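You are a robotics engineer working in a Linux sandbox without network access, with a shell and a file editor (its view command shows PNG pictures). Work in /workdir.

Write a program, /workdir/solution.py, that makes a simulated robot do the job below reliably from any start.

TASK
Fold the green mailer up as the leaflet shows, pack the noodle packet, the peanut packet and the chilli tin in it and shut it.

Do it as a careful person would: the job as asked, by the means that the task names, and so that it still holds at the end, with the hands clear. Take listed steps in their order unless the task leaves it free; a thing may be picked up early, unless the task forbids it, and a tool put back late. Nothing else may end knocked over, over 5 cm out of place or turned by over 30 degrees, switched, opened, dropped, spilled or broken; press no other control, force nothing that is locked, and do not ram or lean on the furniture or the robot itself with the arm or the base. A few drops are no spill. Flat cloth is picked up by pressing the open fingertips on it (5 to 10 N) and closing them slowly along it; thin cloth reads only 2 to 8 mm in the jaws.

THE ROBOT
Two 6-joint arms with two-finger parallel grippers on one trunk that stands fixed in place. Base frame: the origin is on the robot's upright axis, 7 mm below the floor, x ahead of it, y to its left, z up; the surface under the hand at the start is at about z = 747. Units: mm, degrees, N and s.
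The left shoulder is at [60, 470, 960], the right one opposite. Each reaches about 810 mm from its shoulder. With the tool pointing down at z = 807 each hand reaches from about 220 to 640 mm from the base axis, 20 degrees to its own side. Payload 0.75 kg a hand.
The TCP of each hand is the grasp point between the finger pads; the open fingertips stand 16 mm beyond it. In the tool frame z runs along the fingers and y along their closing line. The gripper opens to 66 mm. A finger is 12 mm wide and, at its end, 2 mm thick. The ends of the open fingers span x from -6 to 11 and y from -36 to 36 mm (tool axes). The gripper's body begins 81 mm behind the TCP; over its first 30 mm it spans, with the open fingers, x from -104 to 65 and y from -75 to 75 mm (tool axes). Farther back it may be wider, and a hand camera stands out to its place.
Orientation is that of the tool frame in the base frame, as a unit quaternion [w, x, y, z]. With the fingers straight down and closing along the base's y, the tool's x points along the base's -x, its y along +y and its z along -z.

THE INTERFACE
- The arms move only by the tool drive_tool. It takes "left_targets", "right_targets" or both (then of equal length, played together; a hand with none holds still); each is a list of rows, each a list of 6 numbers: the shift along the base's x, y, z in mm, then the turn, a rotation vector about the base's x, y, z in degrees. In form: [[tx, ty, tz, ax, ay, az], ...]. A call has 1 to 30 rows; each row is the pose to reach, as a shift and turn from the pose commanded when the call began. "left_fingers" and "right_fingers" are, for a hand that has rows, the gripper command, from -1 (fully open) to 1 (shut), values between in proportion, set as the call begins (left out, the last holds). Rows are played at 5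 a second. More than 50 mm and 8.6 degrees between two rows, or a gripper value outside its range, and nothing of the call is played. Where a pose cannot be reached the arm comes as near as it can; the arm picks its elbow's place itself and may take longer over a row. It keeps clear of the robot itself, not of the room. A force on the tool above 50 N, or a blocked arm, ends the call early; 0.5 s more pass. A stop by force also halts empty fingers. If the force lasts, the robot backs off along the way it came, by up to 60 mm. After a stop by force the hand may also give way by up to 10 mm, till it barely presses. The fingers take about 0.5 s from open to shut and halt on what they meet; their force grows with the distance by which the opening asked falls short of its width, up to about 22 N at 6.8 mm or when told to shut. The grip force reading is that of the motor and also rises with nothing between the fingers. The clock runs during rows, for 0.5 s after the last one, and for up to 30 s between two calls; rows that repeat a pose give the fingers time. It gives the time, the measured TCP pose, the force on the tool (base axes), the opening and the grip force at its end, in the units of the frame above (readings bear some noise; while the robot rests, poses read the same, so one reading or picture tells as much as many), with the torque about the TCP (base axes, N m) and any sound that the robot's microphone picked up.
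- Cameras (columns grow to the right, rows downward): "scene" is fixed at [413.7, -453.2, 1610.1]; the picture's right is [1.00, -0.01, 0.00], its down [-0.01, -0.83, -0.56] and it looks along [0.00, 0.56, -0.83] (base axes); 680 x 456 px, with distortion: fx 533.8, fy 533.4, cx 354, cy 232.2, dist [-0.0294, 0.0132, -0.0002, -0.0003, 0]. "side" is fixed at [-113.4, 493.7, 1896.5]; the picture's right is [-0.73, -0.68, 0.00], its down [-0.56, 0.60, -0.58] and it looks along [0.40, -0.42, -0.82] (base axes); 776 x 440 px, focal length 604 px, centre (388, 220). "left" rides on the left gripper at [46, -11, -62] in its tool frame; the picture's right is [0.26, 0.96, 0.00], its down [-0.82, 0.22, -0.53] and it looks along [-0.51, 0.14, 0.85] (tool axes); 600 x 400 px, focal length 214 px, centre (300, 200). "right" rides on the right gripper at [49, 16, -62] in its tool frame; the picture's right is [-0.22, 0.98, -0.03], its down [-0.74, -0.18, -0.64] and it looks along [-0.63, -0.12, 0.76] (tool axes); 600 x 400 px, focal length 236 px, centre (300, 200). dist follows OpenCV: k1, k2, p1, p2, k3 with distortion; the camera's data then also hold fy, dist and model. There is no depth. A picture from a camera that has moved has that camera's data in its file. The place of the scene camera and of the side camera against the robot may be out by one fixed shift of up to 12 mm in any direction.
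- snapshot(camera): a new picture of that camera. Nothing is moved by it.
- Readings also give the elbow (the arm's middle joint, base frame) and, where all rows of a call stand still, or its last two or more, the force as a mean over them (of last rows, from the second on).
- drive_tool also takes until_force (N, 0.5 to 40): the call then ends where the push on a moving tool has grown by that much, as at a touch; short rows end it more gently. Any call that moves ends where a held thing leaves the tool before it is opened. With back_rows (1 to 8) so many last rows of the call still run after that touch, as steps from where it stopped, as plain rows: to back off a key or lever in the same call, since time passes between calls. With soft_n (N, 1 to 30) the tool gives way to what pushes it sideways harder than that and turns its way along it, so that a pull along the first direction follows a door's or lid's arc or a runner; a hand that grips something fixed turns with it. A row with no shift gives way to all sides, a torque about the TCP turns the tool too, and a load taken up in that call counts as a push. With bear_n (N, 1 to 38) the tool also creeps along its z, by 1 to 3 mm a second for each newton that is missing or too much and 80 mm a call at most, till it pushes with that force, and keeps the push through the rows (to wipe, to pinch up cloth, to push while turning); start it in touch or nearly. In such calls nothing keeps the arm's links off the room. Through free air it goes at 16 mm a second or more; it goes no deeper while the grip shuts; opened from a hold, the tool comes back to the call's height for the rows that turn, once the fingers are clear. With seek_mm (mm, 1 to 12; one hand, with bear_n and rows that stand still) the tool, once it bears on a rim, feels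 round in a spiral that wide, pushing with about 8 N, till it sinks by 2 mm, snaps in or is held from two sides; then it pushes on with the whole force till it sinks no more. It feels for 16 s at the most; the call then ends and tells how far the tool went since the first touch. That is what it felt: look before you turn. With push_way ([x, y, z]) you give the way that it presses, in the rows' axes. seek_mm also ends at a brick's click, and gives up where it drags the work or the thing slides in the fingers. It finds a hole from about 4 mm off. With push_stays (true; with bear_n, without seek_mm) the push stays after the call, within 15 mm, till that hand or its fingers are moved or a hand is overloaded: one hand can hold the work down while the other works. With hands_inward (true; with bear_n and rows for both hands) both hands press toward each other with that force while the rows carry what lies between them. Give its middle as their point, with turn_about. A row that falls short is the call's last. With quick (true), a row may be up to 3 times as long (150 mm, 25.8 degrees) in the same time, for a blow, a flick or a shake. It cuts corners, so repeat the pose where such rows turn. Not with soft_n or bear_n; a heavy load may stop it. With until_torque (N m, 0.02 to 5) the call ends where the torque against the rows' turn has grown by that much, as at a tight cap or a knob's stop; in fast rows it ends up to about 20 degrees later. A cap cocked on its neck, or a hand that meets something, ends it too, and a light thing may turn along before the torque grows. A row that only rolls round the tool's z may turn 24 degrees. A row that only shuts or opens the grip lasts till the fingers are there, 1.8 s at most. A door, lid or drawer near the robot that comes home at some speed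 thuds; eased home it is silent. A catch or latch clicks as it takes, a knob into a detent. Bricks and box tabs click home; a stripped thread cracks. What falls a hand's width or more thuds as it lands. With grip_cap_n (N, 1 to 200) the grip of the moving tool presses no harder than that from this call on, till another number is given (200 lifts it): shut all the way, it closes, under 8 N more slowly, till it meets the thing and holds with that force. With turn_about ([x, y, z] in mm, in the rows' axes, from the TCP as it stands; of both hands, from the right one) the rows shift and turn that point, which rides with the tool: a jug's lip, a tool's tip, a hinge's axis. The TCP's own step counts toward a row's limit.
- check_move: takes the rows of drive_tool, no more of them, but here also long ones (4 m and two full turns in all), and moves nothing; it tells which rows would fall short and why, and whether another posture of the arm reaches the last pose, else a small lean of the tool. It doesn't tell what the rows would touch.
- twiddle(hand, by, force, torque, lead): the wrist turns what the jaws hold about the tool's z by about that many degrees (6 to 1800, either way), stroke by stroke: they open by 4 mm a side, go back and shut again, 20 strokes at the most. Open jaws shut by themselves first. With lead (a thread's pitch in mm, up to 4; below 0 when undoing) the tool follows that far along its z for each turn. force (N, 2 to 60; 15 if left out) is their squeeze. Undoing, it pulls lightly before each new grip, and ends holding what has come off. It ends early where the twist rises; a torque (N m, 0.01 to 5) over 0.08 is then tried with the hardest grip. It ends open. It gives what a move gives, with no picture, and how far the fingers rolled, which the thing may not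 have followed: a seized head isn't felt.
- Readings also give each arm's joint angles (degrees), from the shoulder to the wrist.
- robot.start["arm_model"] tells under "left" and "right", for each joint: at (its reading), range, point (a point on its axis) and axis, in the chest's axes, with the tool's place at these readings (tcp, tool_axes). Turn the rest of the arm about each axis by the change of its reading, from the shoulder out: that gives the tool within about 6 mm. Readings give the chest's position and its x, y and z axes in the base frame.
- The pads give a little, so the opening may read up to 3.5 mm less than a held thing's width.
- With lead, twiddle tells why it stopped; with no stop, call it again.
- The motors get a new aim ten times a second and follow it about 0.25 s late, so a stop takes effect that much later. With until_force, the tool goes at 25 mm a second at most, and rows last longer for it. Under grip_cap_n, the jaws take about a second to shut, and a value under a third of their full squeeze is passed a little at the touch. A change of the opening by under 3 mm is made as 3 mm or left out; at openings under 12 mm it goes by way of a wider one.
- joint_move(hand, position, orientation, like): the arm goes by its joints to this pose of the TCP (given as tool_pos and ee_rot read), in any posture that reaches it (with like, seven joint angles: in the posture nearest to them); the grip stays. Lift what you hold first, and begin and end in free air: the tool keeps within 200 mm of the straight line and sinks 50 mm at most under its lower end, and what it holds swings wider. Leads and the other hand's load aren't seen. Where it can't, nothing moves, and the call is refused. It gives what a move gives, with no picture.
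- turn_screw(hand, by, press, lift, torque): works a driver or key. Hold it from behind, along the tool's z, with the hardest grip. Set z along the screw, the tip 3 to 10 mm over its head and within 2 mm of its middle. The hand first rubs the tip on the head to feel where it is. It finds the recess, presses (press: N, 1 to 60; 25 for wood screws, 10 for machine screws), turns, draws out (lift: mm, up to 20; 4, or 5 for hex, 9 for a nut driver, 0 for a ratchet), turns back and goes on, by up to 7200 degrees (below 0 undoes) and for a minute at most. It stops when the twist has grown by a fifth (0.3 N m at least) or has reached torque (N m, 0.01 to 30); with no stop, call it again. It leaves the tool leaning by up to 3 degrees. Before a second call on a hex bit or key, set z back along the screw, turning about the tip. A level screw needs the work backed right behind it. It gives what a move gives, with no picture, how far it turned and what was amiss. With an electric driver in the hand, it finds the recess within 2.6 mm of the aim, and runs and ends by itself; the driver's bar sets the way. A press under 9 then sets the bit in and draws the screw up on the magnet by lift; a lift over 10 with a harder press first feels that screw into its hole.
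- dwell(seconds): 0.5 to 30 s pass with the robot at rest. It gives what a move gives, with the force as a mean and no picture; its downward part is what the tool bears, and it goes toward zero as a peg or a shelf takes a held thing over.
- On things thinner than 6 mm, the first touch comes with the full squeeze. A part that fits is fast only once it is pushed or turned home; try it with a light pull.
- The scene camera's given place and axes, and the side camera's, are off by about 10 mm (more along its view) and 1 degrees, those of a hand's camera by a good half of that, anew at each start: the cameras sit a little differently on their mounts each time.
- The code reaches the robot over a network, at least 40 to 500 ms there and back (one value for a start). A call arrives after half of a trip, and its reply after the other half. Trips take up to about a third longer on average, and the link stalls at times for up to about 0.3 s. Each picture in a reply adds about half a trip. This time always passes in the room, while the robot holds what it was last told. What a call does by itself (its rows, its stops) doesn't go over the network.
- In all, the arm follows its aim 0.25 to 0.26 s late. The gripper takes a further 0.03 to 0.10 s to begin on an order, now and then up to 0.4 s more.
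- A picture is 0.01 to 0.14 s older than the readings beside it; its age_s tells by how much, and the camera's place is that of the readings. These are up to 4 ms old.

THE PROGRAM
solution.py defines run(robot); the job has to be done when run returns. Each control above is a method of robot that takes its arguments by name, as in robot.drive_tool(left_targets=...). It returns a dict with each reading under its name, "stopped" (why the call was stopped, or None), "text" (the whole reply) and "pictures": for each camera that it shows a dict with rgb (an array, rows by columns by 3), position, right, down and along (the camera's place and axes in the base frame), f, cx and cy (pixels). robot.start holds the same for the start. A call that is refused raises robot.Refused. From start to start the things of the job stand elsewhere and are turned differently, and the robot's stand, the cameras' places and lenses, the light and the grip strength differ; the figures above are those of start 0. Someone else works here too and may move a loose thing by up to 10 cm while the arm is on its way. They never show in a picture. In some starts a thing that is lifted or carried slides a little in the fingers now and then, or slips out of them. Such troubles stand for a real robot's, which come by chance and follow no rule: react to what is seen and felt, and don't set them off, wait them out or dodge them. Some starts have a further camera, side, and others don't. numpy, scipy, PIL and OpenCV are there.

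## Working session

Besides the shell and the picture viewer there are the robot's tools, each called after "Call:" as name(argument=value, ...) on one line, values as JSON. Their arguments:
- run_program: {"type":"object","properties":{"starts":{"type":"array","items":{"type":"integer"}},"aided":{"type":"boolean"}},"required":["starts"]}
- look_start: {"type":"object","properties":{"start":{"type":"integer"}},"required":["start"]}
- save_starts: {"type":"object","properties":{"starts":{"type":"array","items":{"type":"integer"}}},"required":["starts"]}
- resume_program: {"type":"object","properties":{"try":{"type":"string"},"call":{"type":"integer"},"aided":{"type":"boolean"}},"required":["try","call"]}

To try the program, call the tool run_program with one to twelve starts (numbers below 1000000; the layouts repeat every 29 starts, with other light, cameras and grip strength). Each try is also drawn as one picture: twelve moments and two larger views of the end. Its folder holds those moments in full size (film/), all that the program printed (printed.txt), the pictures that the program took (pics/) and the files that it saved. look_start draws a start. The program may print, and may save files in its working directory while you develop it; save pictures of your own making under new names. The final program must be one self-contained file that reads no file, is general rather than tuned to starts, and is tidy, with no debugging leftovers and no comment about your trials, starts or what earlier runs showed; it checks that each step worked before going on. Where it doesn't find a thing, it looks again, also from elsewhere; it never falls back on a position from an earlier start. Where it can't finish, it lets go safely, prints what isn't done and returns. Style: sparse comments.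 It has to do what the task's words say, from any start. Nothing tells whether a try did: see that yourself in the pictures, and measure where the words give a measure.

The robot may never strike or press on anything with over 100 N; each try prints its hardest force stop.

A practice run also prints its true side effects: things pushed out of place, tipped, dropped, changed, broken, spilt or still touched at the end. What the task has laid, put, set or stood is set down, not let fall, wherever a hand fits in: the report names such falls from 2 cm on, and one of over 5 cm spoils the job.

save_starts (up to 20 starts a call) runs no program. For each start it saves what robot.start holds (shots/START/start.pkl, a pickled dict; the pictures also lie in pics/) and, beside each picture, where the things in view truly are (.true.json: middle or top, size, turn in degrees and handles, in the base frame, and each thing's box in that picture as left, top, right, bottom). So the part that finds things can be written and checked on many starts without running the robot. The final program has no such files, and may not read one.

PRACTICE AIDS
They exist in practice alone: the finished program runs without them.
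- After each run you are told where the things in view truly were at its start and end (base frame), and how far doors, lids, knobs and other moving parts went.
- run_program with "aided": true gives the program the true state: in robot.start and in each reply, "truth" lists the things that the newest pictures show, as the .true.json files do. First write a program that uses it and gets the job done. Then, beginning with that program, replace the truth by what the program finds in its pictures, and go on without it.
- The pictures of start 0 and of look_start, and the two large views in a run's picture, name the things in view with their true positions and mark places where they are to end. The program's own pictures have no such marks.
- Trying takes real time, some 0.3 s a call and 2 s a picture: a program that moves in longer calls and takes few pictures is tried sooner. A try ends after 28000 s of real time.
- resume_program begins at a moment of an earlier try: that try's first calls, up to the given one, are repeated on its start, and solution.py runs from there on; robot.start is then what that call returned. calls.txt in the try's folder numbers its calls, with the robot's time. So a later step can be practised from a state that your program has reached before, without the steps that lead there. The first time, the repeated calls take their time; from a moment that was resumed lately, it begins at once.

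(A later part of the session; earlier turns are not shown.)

View /workdir/view/a.png

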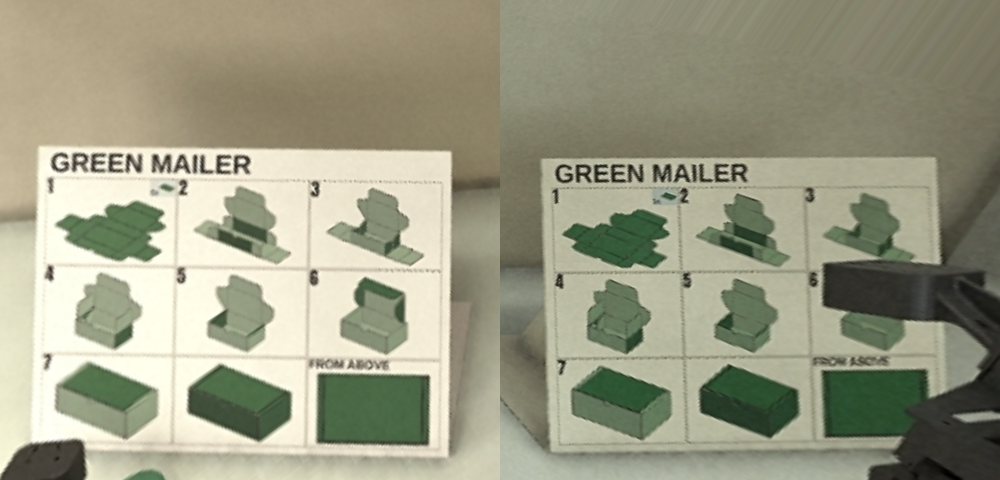

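```bash
cd /workdir && ls && ls src dev tools && wc -l src/* dev/*.py && cat src/1_arms.py
```

```text
dev
mk
pics
runs
shots
solution.py
src
start0
tools
view
dev:
__pycache__
fold.py
geo.py
kin.py
lab.py
lib0.py
motion.py
shut_ok.py
steps.py
vis.py

src:
1_arms.py
2_model.py

tools:
bundle0.py
calib1.py
calib2.py
grip.py
layouts.py
leaf0.py
mock.py
montage.py
rect.py
sag.py
st.py
stiff.py
stiff2.py
tab.py
tops.py
  300 src/1_arms.py
  135 src/2_model.py
  272 dev/fold.py
   96 dev/geo.py
   85 dev/kin.py
  115 dev/lab.py
   44 dev/lib0.py
  169 dev/motion.py
   18 dev/shut_ok.py
   56 dev/steps.py
  145 dev/vis.py
 1435 total
"""Folds the green mailer, packs the three goods in it and shuts it.

Units are mm, degrees and N. The mailer's frame has its origin in the middle of the base panel,
u toward the lid and v to the left. A hand's pose is that of its shut fingertips.
"""
import re
from collections import namedtuple
from itertools import product

import cv2
import numpy as np
from scipy.sparse.csgraph import dijkstra
from scipy.spatial import cKDTree
from scipy.spatial.transform import Rotation

X, Y, Z = np.eye(3)
U, V = X, Y
SIGN = {"left": 1, "right": -1}
OTHER = {"left": "right", "right": "left"}
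Pose = namedtuple("Pose", "p R push", defaults=(np.zeros(6),))


class Stuck(Exception):
    """A step cannot go on."""


def sin(deg):
    return np.sin(np.radians(deg))


def cos(deg):
    return np.cos(np.radians(deg))


def atan2(y, x):
    return np.degrees(np.arctan2(y, x))


def norm(v):
    return np.linalg.norm(v, axis=-1)


def unit(v):
    return v / (norm(v)[..., None] + 1e-12)


def rot(axis, deg):
    x, y, z = axis
    K = np.array([[0, -z, y], [z, 0, -x], [-y, x, 0]], float)
    a = np.radians(deg)[..., None, None]
    return np.eye(3) + np.sin(a) * K + (1 - np.cos(a)) * (K @ K)


def turned(R, v):
    return (R @ np.asarray(v)[..., None])[..., 0]


def expm(deg):
    return rot(unit(deg), norm(deg))


def logm(R):
    return Rotation.from_matrix(R).as_rotvec(degrees=True)


def ori(azimuth, tilt, roll):
    """Fingers tilted from straight down toward an azimuth; at roll 0 they close on a level line."""
    return rot(Z, azimuth) @ rot(Y, -tilt) @ rot(Z, roll) @ np.diag([-1.0, 1, -1])


def touch(point, R, finger=0, force=(0, 0, 0)):
    """The pose in which the fingertip that is `finger` mm along the closing line pushes on a point."""
    lever = R[:, 1] * finger
    return Pose(np.asarray(point, float) - lever, R, np.r_[force, np.cross(lever, force)])


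def between(a, b, step, turn):
    w = logm(b.R @ a.R.T)
    n = int(max(1, np.ceil(norm(b.p - a.p) / step), np.ceil(norm(w) / turn)))
    return [Pose(a.p + (b.p - a.p) * k, expm(w * k) @ a.R, a.push + (b.push - a.push) * k)
            for k in np.arange(1, n + 1) / n]


# ---------------------------------------------------------------- arms

JOINTS = [0, 1, 3, 4, 5, 6]
TIP = np.array([3.5, 0.0, 15.5])
STIFFNESS = np.radians([70e3, 175e3, 240e3, 60e3, 135e3, 14e3])
FRICTION = np.array([0.26, 0.66, 0.42, 0.2, 0.15, 0.35])
SAG = np.array([[0, 3.6, 0, 0, 0, 0], [0, 1.45, 1.8, 0, 0, 0], [0, 0.9, 0.9, 2.6, 1.9, 0], [0, 0, 0, 0, 0, -1.8]])

# Balls (x, y, z, radius) about the TCP that cover a finger and the rest of the hand.
FINGER = np.array([(3.5, 1, 11, 5), (3.5, 2, 1, 8), (-2, 5, -12, 9), (9, 5, -12, 9), (-7, 8, -28, 11),
                   (14, 8, -28, 11), (-12, 10, -46, 13), (19, 10, -46, 13), (-12, 10, -65, 13), (19, 10, -65, 13)])
PALM = np.array([(x, y, -88, 19) for x in (-9, 22) for y in range(-60, 61, 30)]
                + [(-92, 0, -108, 24), (-92, 0, -130, 24), (-70, 0, -108, 24), (-50, 0, -128, 26)]
                + [(0, 0, z, 38) for z in (-130, -165, -200)])


class Chain:
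    """The kinematics of one arm; every method takes arrays of postures or poses too."""

    def __init__(self, start, side):
        model = start["arm_model"][side]
        origin = np.array(start["chest position"])
        self.at = np.array(model["at"])[JOINTS]
        self.low, self.high = np.array(model["range"])[JOINTS].T
        self.points = np.array(model["point"])[JOINTS] + origin
        self.axes = unit(np.array(model["axis"])[JOINTS])
        self.tcp = np.array(model["tcp"]) + origin
        self.R = Rotation.from_matrix(np.array(model["tool_axes"]).T).as_matrix()
        tcp, self.level, points, axes = self.fk(np.array([0, 0, 90.0, 0, 0, 0]))
        self.shoulder = points[1]
        self.upper, self.fore = points[2] - points[1], points[4] - points[2]
        self.hand = (tcp - points[4]) @ self.level
        self.signs = np.sign(axes[range(6), [2, 1, 1, 0, 1, 0]])

    def fk(self, q):
        """The TCP's place and axes, and a point on each joint's axis and its direction."""
        R, t = np.broadcast_to(np.eye(3), q.shape[:-1] + (3, 3)), np.zeros(3)
        points, axes = [], []
        for j, (point, axis) in enumerate(zip(self.points, self.axes)):
            points.append(R @ point + t)
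            axes.append(R @ axis)
            R = R @ rot(axis, q[..., j] - self.at[j])
            t = points[-1] - R @ point
        return R @ self.tcp + t, R @ self.R, np.stack(points, -2), np.stack(axes, -2)

    def ik(self, p, R):
        """Both postures of the wrist (first axis) and how far each keeps from the arm's limits."""
        w = p - R @ self.hand - self.shoulder
        a, b, c = norm(self.upper), norm(self.fore), norm(w)
        yaw, rise = atan2(w[..., 1], w[..., 0]), np.arcsin(w[..., 2] / c)
        upper = rise + np.arccos(np.clip((a * a + c * c - b * b) / (2 * a * c), -1, 1))
        fore = rise - np.arccos(np.clip((b * b + c * c - a * a) / (2 * b * c), -1, 1))
        lift = atan2(self.upper[2], self.upper[0]) - np.degrees(upper)
        pitch = atan2(self.fore[2], self.fore[0]) - np.degrees(fore)
        M = np.swapaxes(rot(Z, yaw) @ rot(Y, pitch), -1, -2) @ R @ self.level.T
        bend = np.degrees(np.arccos(np.clip(M[..., 0, 0], -1, 1)))
        q = self.signs * np.array([
            np.stack([yaw, lift, 90 + pitch - lift, atan2(s * M[..., 1, 0], -s * M[..., 2, 0]), s * bend,
                      atan2(s * M[..., 0, 1], s * M[..., 0, 2])], -1) for s in (1, -1)])
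        return q, np.minimum(np.minimum(q - self.low, self.high - q).min(-1), (a + b - c) / 2)


class Arm:
    """One arm with its joint offsets, sag, friction and give."""

    def __init__(self, start, side):
        self.side = side
        self.chain = Chain(start, side)
        self.offset = np.zeros(6)
        self.carried = np.zeros((0, 4))
        self.read(start)
        self.rest()
        p, R = self.chain.fk(self.q)[:2]
        self.lens = (np.array(start["pictures"][side]["position"]) - p) @ R

    def read(self, reply):
        rounded = np.array(reply[self.side + "_joint angles"])[JOINTS]
        p, _, points, axes = self.chain.fk(rounded)
        J = np.radians(np.cross(axes, p - points)).T
        self.q = rounded + J.T @ np.linalg.solve(J @ J.T + np.eye(3), reply[self.side + "_tool_pos"] - p)
        self.width = reply[self.side + "_width"]

    def rest(self):
        self.q_aim, self.q_cmd = self.q, self.q - self.sag(self.q)
        self.lead, self.push = np.zeros(6), np.zeros(6)

    def sag(self, q):
        p, R, points, axes = self.chain.fk(q)
        links = [points[2] - points[1], points[4] - points[2], p - points[4], 100 * R[:, 0]]
        return np.sum(np.cross(links, -1e-3 * Z) @ axes.T * SAG, 0)

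    def give(self, q, push):
        p, R, points, axes = self.chain.fk(q)
        return (np.cross(axes, p + R @ TIP - points) @ push[:3] + axes @ push[3:]) / STIFFNESS

    def load(self):
        """The force with which the hand pushes, from how far its joints trail their aims."""
        p, R, points, axes = self.chain.fk(self.q)
        lever = np.cross(axes, p + R @ TIP - points) / (STIFFNESS * FRICTION)[:, None]
        trail = self.q_aim + self.give(self.q_aim, self.push) - self.q
        return np.linalg.lstsq(lever, trail / FRICTION, rcond=None)[0]

    def tip_at(self, q):
        p, R = self.chain.fk(q + self.offset)[:2]
        return Pose(p + R @ TIP, R)

    def pose(self):
        return self.tip_at(self.q)

    def aim(self):
        return self.tip_at(self.q_aim)._replace(push=self.push)

    def postures(self, p, R):
        q, room = self.chain.ik(p - R @ TIP, R)
        q = q - self.offset
        return q, np.minimum(room, np.minimum(q - self.chain.low, self.chain.high - q).min(-1))

    def follow(self, poses):
        """The joint path through the poses that goes on from the present posture."""
        path, q = [], self.q_aim
        both, room = self.postures(np.array([k.p for k in poses]), np.array([k.R for k in poses]))
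        for i, pose in enumerate(poses):
            k = np.abs(both[:, i] - q).sum(1).argmin()
            if room[k, i] < 0.5 or np.abs(both[k, i] - q).max() > 60:
                raise Stuck(f"the {self.side} hand does not reach {np.round(pose.p)}")
            q = both[k, i]
            path.append((q, pose.push))
        return path

    def commands(self, path):
        """Motor aims that lead each joint by its friction and hold it up against its sag."""
        out, lead = [], self.lead
        at = self.q_aim + self.give(self.q_aim, self.push) if self.push.any() else self.q
        for q, push in path:
            free = q + self.give(q, push)
            moves = np.abs(free - at) > 0.04
            lead, at = np.where(moves, np.sign(free - at), lead), np.where(moves, free, at)
            out.append((q, free - self.sag(q) + lead * FRICTION, lead, push))
        return out

    def balls(self, q, width=None):
        """Middles and radii of balls that cover the fingers, the hand, its load and the arm."""
        p, R, points, _ = self.chain.fk(q + self.offset)
        finger = FINGER + [0, (self.width if width is None else width) / 2, 0, 0]
        hand = np.vstack([finger, finger * [1, -1, 1, 1], PALM, [*self.lens - 8 * Z, 25], self.carried])
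        shares = np.linspace(0, 0.84, 6)[:, None]
        links = [points[..., [a], :] * (1 - shares) + points[..., [b], :] * shares for a, b in ((2, 4), (2, 1))]
        middles = [p[..., None, :] + hand[:, :3] @ np.swapaxes(R, -1, -2), links[0], links[1][..., 1:4, :]]
        return np.concatenate(middles, -2), np.r_[hand[:, 3], np.full(9, 48.0)]


class Body:
    """Drives both arms along joint paths."""

    def __init__(self, robot):
        self.robot = robot
        self.arms = {side: Arm(robot.start, side) for side in SIGN}
        self.clicks = 0

    def take(self, reply):
        self.clicks += str(reply.get("heard")).count("click")
        for arm in self.arms.values():
            arm.read(reply)
        return reply

    def swing(self, side, q, push=np.zeros(6)):
        """Goes to a posture on a straight line in joint space."""
        arm = self.arms[side]
        state = arm.commands([(q, push)])[0]
        p, R = arm.chain.fk(state[1])[:2]
        try:
            reply = self.take(self.robot.joint_move(
                hand=side, position=p.tolist(), like=np.insert(state[1], 2, 0).tolist(),
                orientation=np.roll(Rotation.from_matrix(R).as_quat(), 1).tolist()))
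        except self.robot.Refused as refusal:
            raise Stuck(f"the {side} arm refused a move: {refusal}") from None
        if reply["stopped"]:
            arm.rest()
            raise Stuck(f"the {side} arm met something")
        arm.q_aim, arm.q_cmd, arm.lead, arm.push = state

    def commanded(self, side, q=None):
        arm = self.arms[side]
        return Pose(*arm.chain.fk(arm.q_cmd if q is None else q)[:2])

    def rows(self, paths):
        count = max(map(len, paths.values()))
        plans = {s: self.arms[s].commands(path + path[-1:] * (count - len(path))) for s, path in paths.items()}
        rows, last = [], {s: self.commanded(s) for s in plans}
        for i in range(count):
            poses = {s: self.commanded(s, plans[s][i][1]) for s in plans}
            parts = {s: between(last[s], poses[s], 48, 8.4) for s in plans}
            for k in range(max(map(len, parts.values()))):
                rows.append({s: (part[min(k, len(part) - 1)], plans[s][i]) for s, part in parts.items()})
            last = poses
        return rows

    def play(self, paths, widths=None, cap=None):
        """Plays joint paths, a row a point; the jaws go to `widths` with at most the force `cap`."""
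        rows = self.rows(paths)
        args = {s + "_fingers": float(np.clip(1 - w / 33, -1, 1)) for s, w in (widths or {}).items()}
        if args:
            args["grip_cap_n"] = cap or 200
        while rows:
            for s in paths:
                start = self.commanded(s)
                args[s + "_targets"] = [np.r_[row[s][0].p - start.p, logm(row[s][0].R @ start.R.T)].tolist()
                                        for row in rows[:30]]
            stopped = self.take(self.robot.drive_tool(**args))["stopped"]
            if stopped:
                for s in paths:
                    self.arms[s].rest()
                raise Stuck(stopped)
            for s, (_, state) in rows[:30][-1].items():
                arm = self.arms[s]
                arm.q_aim, arm.q_cmd, arm.lead, arm.push = state
            rows, args = rows[30:], {}
```

```bash
cd /workdir && cat src/2_model.py && cat dev/vis.py
```

```text
# ---------------------------------------------------------------- the mailer and the room

CARD = 3.2
HALF_U, HALF_V, WALL, LID = 56.5, 93.3, 63.0, 109.2
PLATFORM_X, PLATFORM_Z = 183, 839
LEAFLET_LEAN = 28
Panel = namedtuple("Panel", "parent pivot way outline")


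def dieline():
    """Each panel with a point on its crease, the way it lies from there and its outline on the flat blank."""
    def across(half):
        return half + [(u, -v) for u, v in half[::-1]]

    panels = {
        "base": (None, 0, U, across([(-56.5, 93.3), (56.5, 93.3)])),
        "front": ("base", 56.5, -U, across([(-56.5, 90.5), (-119.4, 90.5), (-119.4, 11), (-111.6, 8), (-108.6, 2)])),
        "back": ("base", 56.5, U, across([(56.5, 90.5), (119.5, 90.5)])),
        "lid": ("back", 119.5, U, across([(119.5, 83), (229.7, 83)])),
        "tuck": ("lid", 228.7, U, across([(228.7, 77.4), (266, 77.4), (276.5, 74.2), (283, 67.7), (286.3, 58)])),
    }
    ear = [(59.5, 90), (58, 138), (61, 142.1), (101.3, 142.4), (115.9, 117), (117.4, 90)]
    wing = [(122, 82), (124, 93), (132.2, 106.8), (146.6, 121.3), (168.3, 136.1), (203.8, 136.1), (223, 82)]
    for side, s in SIGN.items():
        for name, parent, crease, outline in (
                ("outer", "base", 93.3, [(-58, 93.3), (-58, 157), (58, 157), (58, 93.3)]),
                ("top", side + " outer", 156.3, [(-53.6, 156.3), (-53.6, 163.2), (53.6, 163.2), (53.6, 156.3)]),
                ("inner", side + " top", 163.2, [(-53.6, 163.2), (-50.7, 224.6), (50.7, 224.6), (53.6, 163.2)]),
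                ("front ear", "front", 90, [(-u, v) for u, v in ear]),
                ("back ear", "back", 90, ear),
                ("wing", "lid", 82, wing)):
            panels[f"{side} {name}"] = (parent, crease, s * V, [(u, s * v) for u, v in outline])
    return {name: Panel(parent, crease * way, way, np.c_[outline, np.zeros(len(outline))])
            for name, (parent, crease, way, outline) in panels.items()}


PANELS = dieline()
STATE = ["x", "y", "z", "yaw"] + list(PANELS)[1:]


def lineage(name):
    return [name] + lineage(PANELS[name].parent) if name else STATE[:4]


def edge_samples():
    """Points along the panels' edges: the panel's number, the place, the edge's direction and its outward normal."""
    rows = []
    for i, panel in enumerate(PANELS.values()):
        ends = np.roll(panel.outline, -1, 0)
        up = unit(np.cross(panel.outline, ends).sum(0))
        for a, b in zip(panel.outline, ends):
            n = max(1, int(norm(b - a) / 5))
            rows += [np.r_[i, a + (b - a) * (k + 0.5) / n, unit(b - a), np.cross(unit(b - a), up)] for k in range(n)]
    rows = np.array(rows)
    return rows[:, 0].astype(int), rows[:, 1:4], rows[:, 4:7], rows[:, 7:]


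def face_samples():
    rows = []
    for i, panel in enumerate(PANELS.values()):
        outline = panel.outline[:, :2].astype(np.float32)
        grid = product(*(np.arange(a + 5, b, 10.0) for a, b in zip(outline.min(0), outline.max(0))))
        rows += [(i, u, v, 0) for u, v in grid if cv2.pointPolygonTest(outline, (float(u), float(v)), False) > 0]
    rows = np.array(rows)
    return np.r_[rows[:, 0].astype(int), EDGE_PANEL[::2]], np.r_[rows[:, 1:], EDGE_POINT[::2]]


EDGE_PANEL, EDGE_POINT, EDGE_ALONG, EDGE_OUT = edge_samples()
FACE_PANEL, FACE_POINT = face_samples()
MOVED_BY = np.array([[key in lineage(name) for key in STATE] for name in PANELS])


def twist(axis, point):
    """The motion of one degree about a line."""
    return np.radians(np.concatenate([axis, np.cross(point, axis)], -1))


def slide(way):
    return np.concatenate([0 * way, way], -1)


class Mailer:
    """Where the mailer is and how far each crease is folded."""

    def __init__(self, state):
        self.state = np.r_[state, np.zeros(len(STATE) - len(state))]

    def __getitem__(self, key):
        return self.state[STATE.index(key)]

    def __setitem__(self, key, value):
        self.state[STATE.index(key)] = value

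    def to_base(self, pose):
        R = rot(Z, self["yaw"])
        return Pose(R @ pose.p + self.state[:3], R @ pose.R, np.r_[R @ pose.push[:3], R @ pose.push[3:]])

    def from_base(self, pose):
        R = rot(Z, -self["yaw"])
        return Pose(R @ (pose.p - self.state[:3]), R @ pose.R, np.r_[R @ pose.push[:3], R @ pose.push[3:]])

    def frames(self):
        """For each panel the turn and shift that take the flat blank to the base frame."""
        frames = {"base": (rot(Z, self["yaw"]), self.state[:3])}
        for name, angle in zip(STATE[4:], self.state[4:]):
            parent, pivot, way, _ = PANELS[name]
            R, t = frames[parent]
            folded = R @ rot((way[1], -way[0], 0), angle)
            frames[name] = (folded, t + (R - folded) @ pivot)
        return [np.array(part) for part in zip(*frames.values())]

    def twists(self):
        """How each entry of the state moves the panels that hang on it."""
        R, t = self.frames()
        pivots, ways = (np.array([panel[k] for panel in PANELS.values()]) for k in (1, 2))
        creases = twist(turned(R, np.cross(ways, Z)), turned(R, pivots) + t)
        return np.vstack([slide(np.eye(3)), twist(Z, self.state[:3]), creases[1:]])

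    def cloud(self):
        R, t = self.frames()
        return turned(R[FACE_PANEL], FACE_POINT) + t[FACE_PANEL]


class Block(namedtuple("Block", "middle R half")):
    def distance(self, points):
        out = np.abs((points - self.middle) @ self.R) - self.half
        return norm(np.maximum(out, 0)) + np.minimum(out.max(-1), 0)


PLATFORM = Block(np.array([PLATFORM_X - 300, 0, PLATFORM_Z - 30]), np.eye(3), np.array([300, 700, 30]))


def leaflet_block(x, y, z, yaw):
    R = rot(Z, yaw) @ rot(Y, LEAFLET_LEAN)
    return Block([x, y, z] + R @ [60, 0, 150], R, np.array([60, 205, 155]))
import cv2
import numpy as np
from kin import *

CARD = 3.2
HALF_U, HALF_V, WALL = 56.5, 93.3, 63.0


def _mirror(half):
    return half + [(u, -v) for u, v in half[::-1]]


def _panels():
    """name: (parent, point on the crease, way in which the panel lies from it, outline on the flat blank)"""
    out = {
        "base": (None, (0, 0), (1, 0), _mirror([(-56.5, 93.3), (56.5, 93.3)])),
        "front": ("base", (-56.5, 0), (-1, 0), _mirror([(-56.5, 90.5), (-119.4, 90.5), (-119.4, 11), (-111.6, 8), (-108.6, 2)])),
        "back": ("base", (56.5, 0), (1, 0), _mirror([(56.5, 90.5), (119.5, 90.5)])),
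        "lid": ("back", (119.5, 0), (1, 0), _mirror([(119.5, 83), (229.7, 83)])),
        "tuck": ("lid", (228.7, 0), (1, 0), _mirror([(228.7, 77.4), (266, 77.4), (276.5, 74.2), (283, 67.7), (286.3, 58)])),
    }
    ear = [(59.5, 90), (58, 138), (61, 142.1), (101.3, 142.4), (115.9, 117), (117.4, 90)]
    wing = [(122, 82), (124, 93), (132.2, 106.8), (146.6, 121.3), (168.3, 136.1), (203.8, 136.1), (223, 82)]
    for s, n in ((1, "L"), (-1, "R")):
        def side(points, k=1):
            return [(k * u, s * v) for u, v in points]
        out["outer" + n] = ("base", (0, s * 93.3), (0, s), side([(-58, 93.3), (-58, 157), (58, 157), (58, 93.3)]))
        out["top" + n] = ("outer" + n, (0, s * 156.3), (0, s), side([(-53.6, 156.3), (-53.6, 163.2), (53.6, 163.2), (53.6, 156.3)]))
        out["inner" + n] = ("top" + n, (0, s * 163.2), (0, s), side([(-53.6, 163.2), (-50.7, 224.6), (50.7, 224.6), (53.6, 163.2)]))
        out["fear" + n] = ("front", (0, s * 90), (0, s), side(ear, -1))
        out["bear" + n] = ("back", (0, s * 90), (0, s), side(ear))
        out["wing" + n] = ("lid", (0, s * 82), (0, s), side(wing))
    return out


PANELS = _panels()


def panel_frames(angles):
    frames = {}
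    for name, (parent, pivot, way, _) in PANELS.items():
        if parent is None:
            frames[name] = (np.eye(3), np.zeros(3))
            continue
        R0, t0 = frames[parent]
        R = rot((way[1], -way[0], 0), angles.get(name, 0.0))
        p = np.array([*pivot, 0.0])
        frames[name] = (R0 @ R, t0 + R0 @ (p - R @ p))
    return frames


def _edge_samples(gap=5.0):
    rows = []
    for i, (_, _, _, poly) in enumerate(PANELS.values()):
        poly = np.array(poly, float)
        nxt = np.roll(poly, -1, 0)
        turn = np.sign(np.sum(poly[:, 0] * nxt[:, 1] - poly[:, 1] * nxt[:, 0]))
        for e, (a, b) in enumerate(zip(poly, nxt)):
            n = int(np.linalg.norm(b - a) / gap)
            t = unit(b - a)
            for k in range(n):
                rows.append([i, *(a + (b - a) * (k + 0.5) / n), 0, *t, 0, turn * t[1], -turn * t[0], 0, e])
    rows = np.array(rows)
    return rows[:, 0].astype(int), rows[:, 1:4], rows[:, 4:7], rows[:, 7:10], rows[:, 10].astype(int)


S_PANEL, S_POINT, S_ALONG, S_OUT, S_EDGE = _edge_samples()


class Picture:
    def __init__(self, data):
        self.rgb = np.asarray(data["rgb"], np.uint8)
        self.p = np.array(data["position"], float)
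        self.R = Rot.from_matrix(np.array([data["right"], data["down"], data["along"]], float).T).as_matrix()
        self.f = np.array([data["f"], data.get("fy", data["f"])], float)
        self.c = np.array([data["cx"], data["cy"]], float) - 0.5
        self.dist = np.array(data["dist"], float) if data.get("dist") is not None else None
        self.h, self.w = self.rgb.shape[:2]
        self.smooth = cv2.GaussianBlur(self.rgb.astype(np.float32), (0, 0), 0.7)
        lg = np.log(self.smooth + 6)
        chroma = np.dstack([lg[..., 1] - lg[..., 0], lg[..., 1] - lg[..., 2]])
        bright = self.smooth.min(2)
        grey = (bright > 0.6 * np.percentile(bright, 95)) & (self.smooth.max(2) < 250) & (np.abs(chroma).max(2) < 0.33)
        self.cast = np.median(chroma[grey], 0) if grey.sum() > 500 else np.zeros(2)
        self.chroma = (chroma - self.cast).astype(np.float32)
        self.green = np.minimum(self.chroma[..., 0], self.chroma[..., 1] * 1.3)

    def pixels(self, local):
        xy = local[..., :2] / np.maximum(local[..., 2:], 5.0)
        if self.dist is not None:
            k1, k2, p1, p2, k3 = self.dist
            x, y = xy[..., 0], xy[..., 1]
            r2 = np.minimum(x * x + y * y, 2.0)
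            k = 1 + r2 * (k1 + r2 * (k2 + r2 * k3))
            xy = np.stack([x * k + 2 * p1 * x * y + p2 * (r2 + 2 * x * x), y * k + p1 * (r2 + 2 * y * y) + 2 * p2 * x * y], -1)
        return xy * self.f + self.c


def sample(image, px):
    px = px.astype(np.float32)
    return cv2.remap(image, px[..., 0], px[..., 1], cv2.INTER_LINEAR, borderMode=cv2.BORDER_REPLICATE)


def silhouette(pic, R, t, angles):
    """R, t take the mailer's frame to the camera's."""
    frames = list(panel_frames(angles).values())
    Rs = np.array([R @ f[0] for f in frames])
    ts = np.array([R @ f[1] + t for f in frames])
    mask = np.zeros((pic.h, pic.w), np.uint8)
    for Rp, tp, (_, _, _, poly) in zip(Rs, ts, PANELS.values()):
        px = pic.pixels(np.c_[poly, np.zeros(len(poly))] @ Rp.T + tp)
        cv2.fillPoly(mask, [np.round(np.clip(px, -8000, 8000) * 8).astype(np.int32)], 1, shift=3)
    Rk = Rs[S_PANEL]
    P = np.einsum("nij,nj->ni", Rk, S_POINT) + ts[S_PANEL]
    px = pic.pixels(P)
    along = pic.pixels(P + np.einsum("nij,nj->ni", Rk, S_ALONG)) - px
    n = np.c_[along[:, 1], -along[:, 0]] / (np.linalg.norm(along, axis=1, keepdims=True) + 1e-9)
    n *= np.sign(np.sum(n * (pic.pixels(P + np.einsum("nij,nj->ni", Rk, S_OUT)) - px), 1, keepdims=True))
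    face = np.sign(np.sum(n * (pic.pixels(P + Rk[:, :, 2]) - px), 1)) * CARD / 2
    px = pic.pixels(P + Rk[:, :, 2] * face[:, None])
    ok = (P[:, 2] > 25) & (px > 3).all(1) & (px < [pic.w - 4, pic.h - 4]).all(1)
    scale = pic.f[0] / np.maximum(P[:, 2:], 25)
    for d in (np.full_like(scale, 2.0), np.maximum(4.5, 5 * scale)):
        ok &= sample(mask, (px + n * d)[None])[0] == 0
    idx = np.flatnonzero(ok)
    return idx, face[idx], px[idx], n[idx], mask


def find_edges(pic, px, n, reach):
    """The distance along each normal to the nearest place where green ends (nan if none)."""
    s = np.arange(-reach - 4, reach + 4.1, 0.5)
    line = px[:, None] + n[:, None] * s[None, :, None]
    green = sample(pic.green, line)
    colour = sample(pic.smooth, line)
    step = np.zeros(green.shape)
    step[:, 1:-1] = (colour[:, 2:] - colour[:, :-2]) @ np.array([0.4, 0.3, 0.3])
    inside, outside = np.roll(green, 6, 1), np.roll(green, -6, 1)
    red_in, red_out = np.roll(colour[..., 0], 6, 1), np.roll(colour[..., 0], -6, 1)
    good = (inside > 0.15) & (outside < 0.5 * inside) & (red_out > 1.25 * red_in)
    good &= (step >= np.roll(step, 1, 1)) & (step > np.roll(step, -1, 1)) & (step > 0.12 * (red_out - red_in))
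    good[:, :8] = good[:, -8:] = False
    k = np.argmin(np.where(good, np.abs(s), 1e9), 1).clip(1, len(s) - 2)
    i = np.arange(len(px))
    a, b, c = step[i, k - 1], step[i, k], step[i, k + 1]
    return np.where(good[i, k], s[k] + 0.25 * (a - c) / np.minimum(a - 2 * b + c, -1e-6), np.nan)
```

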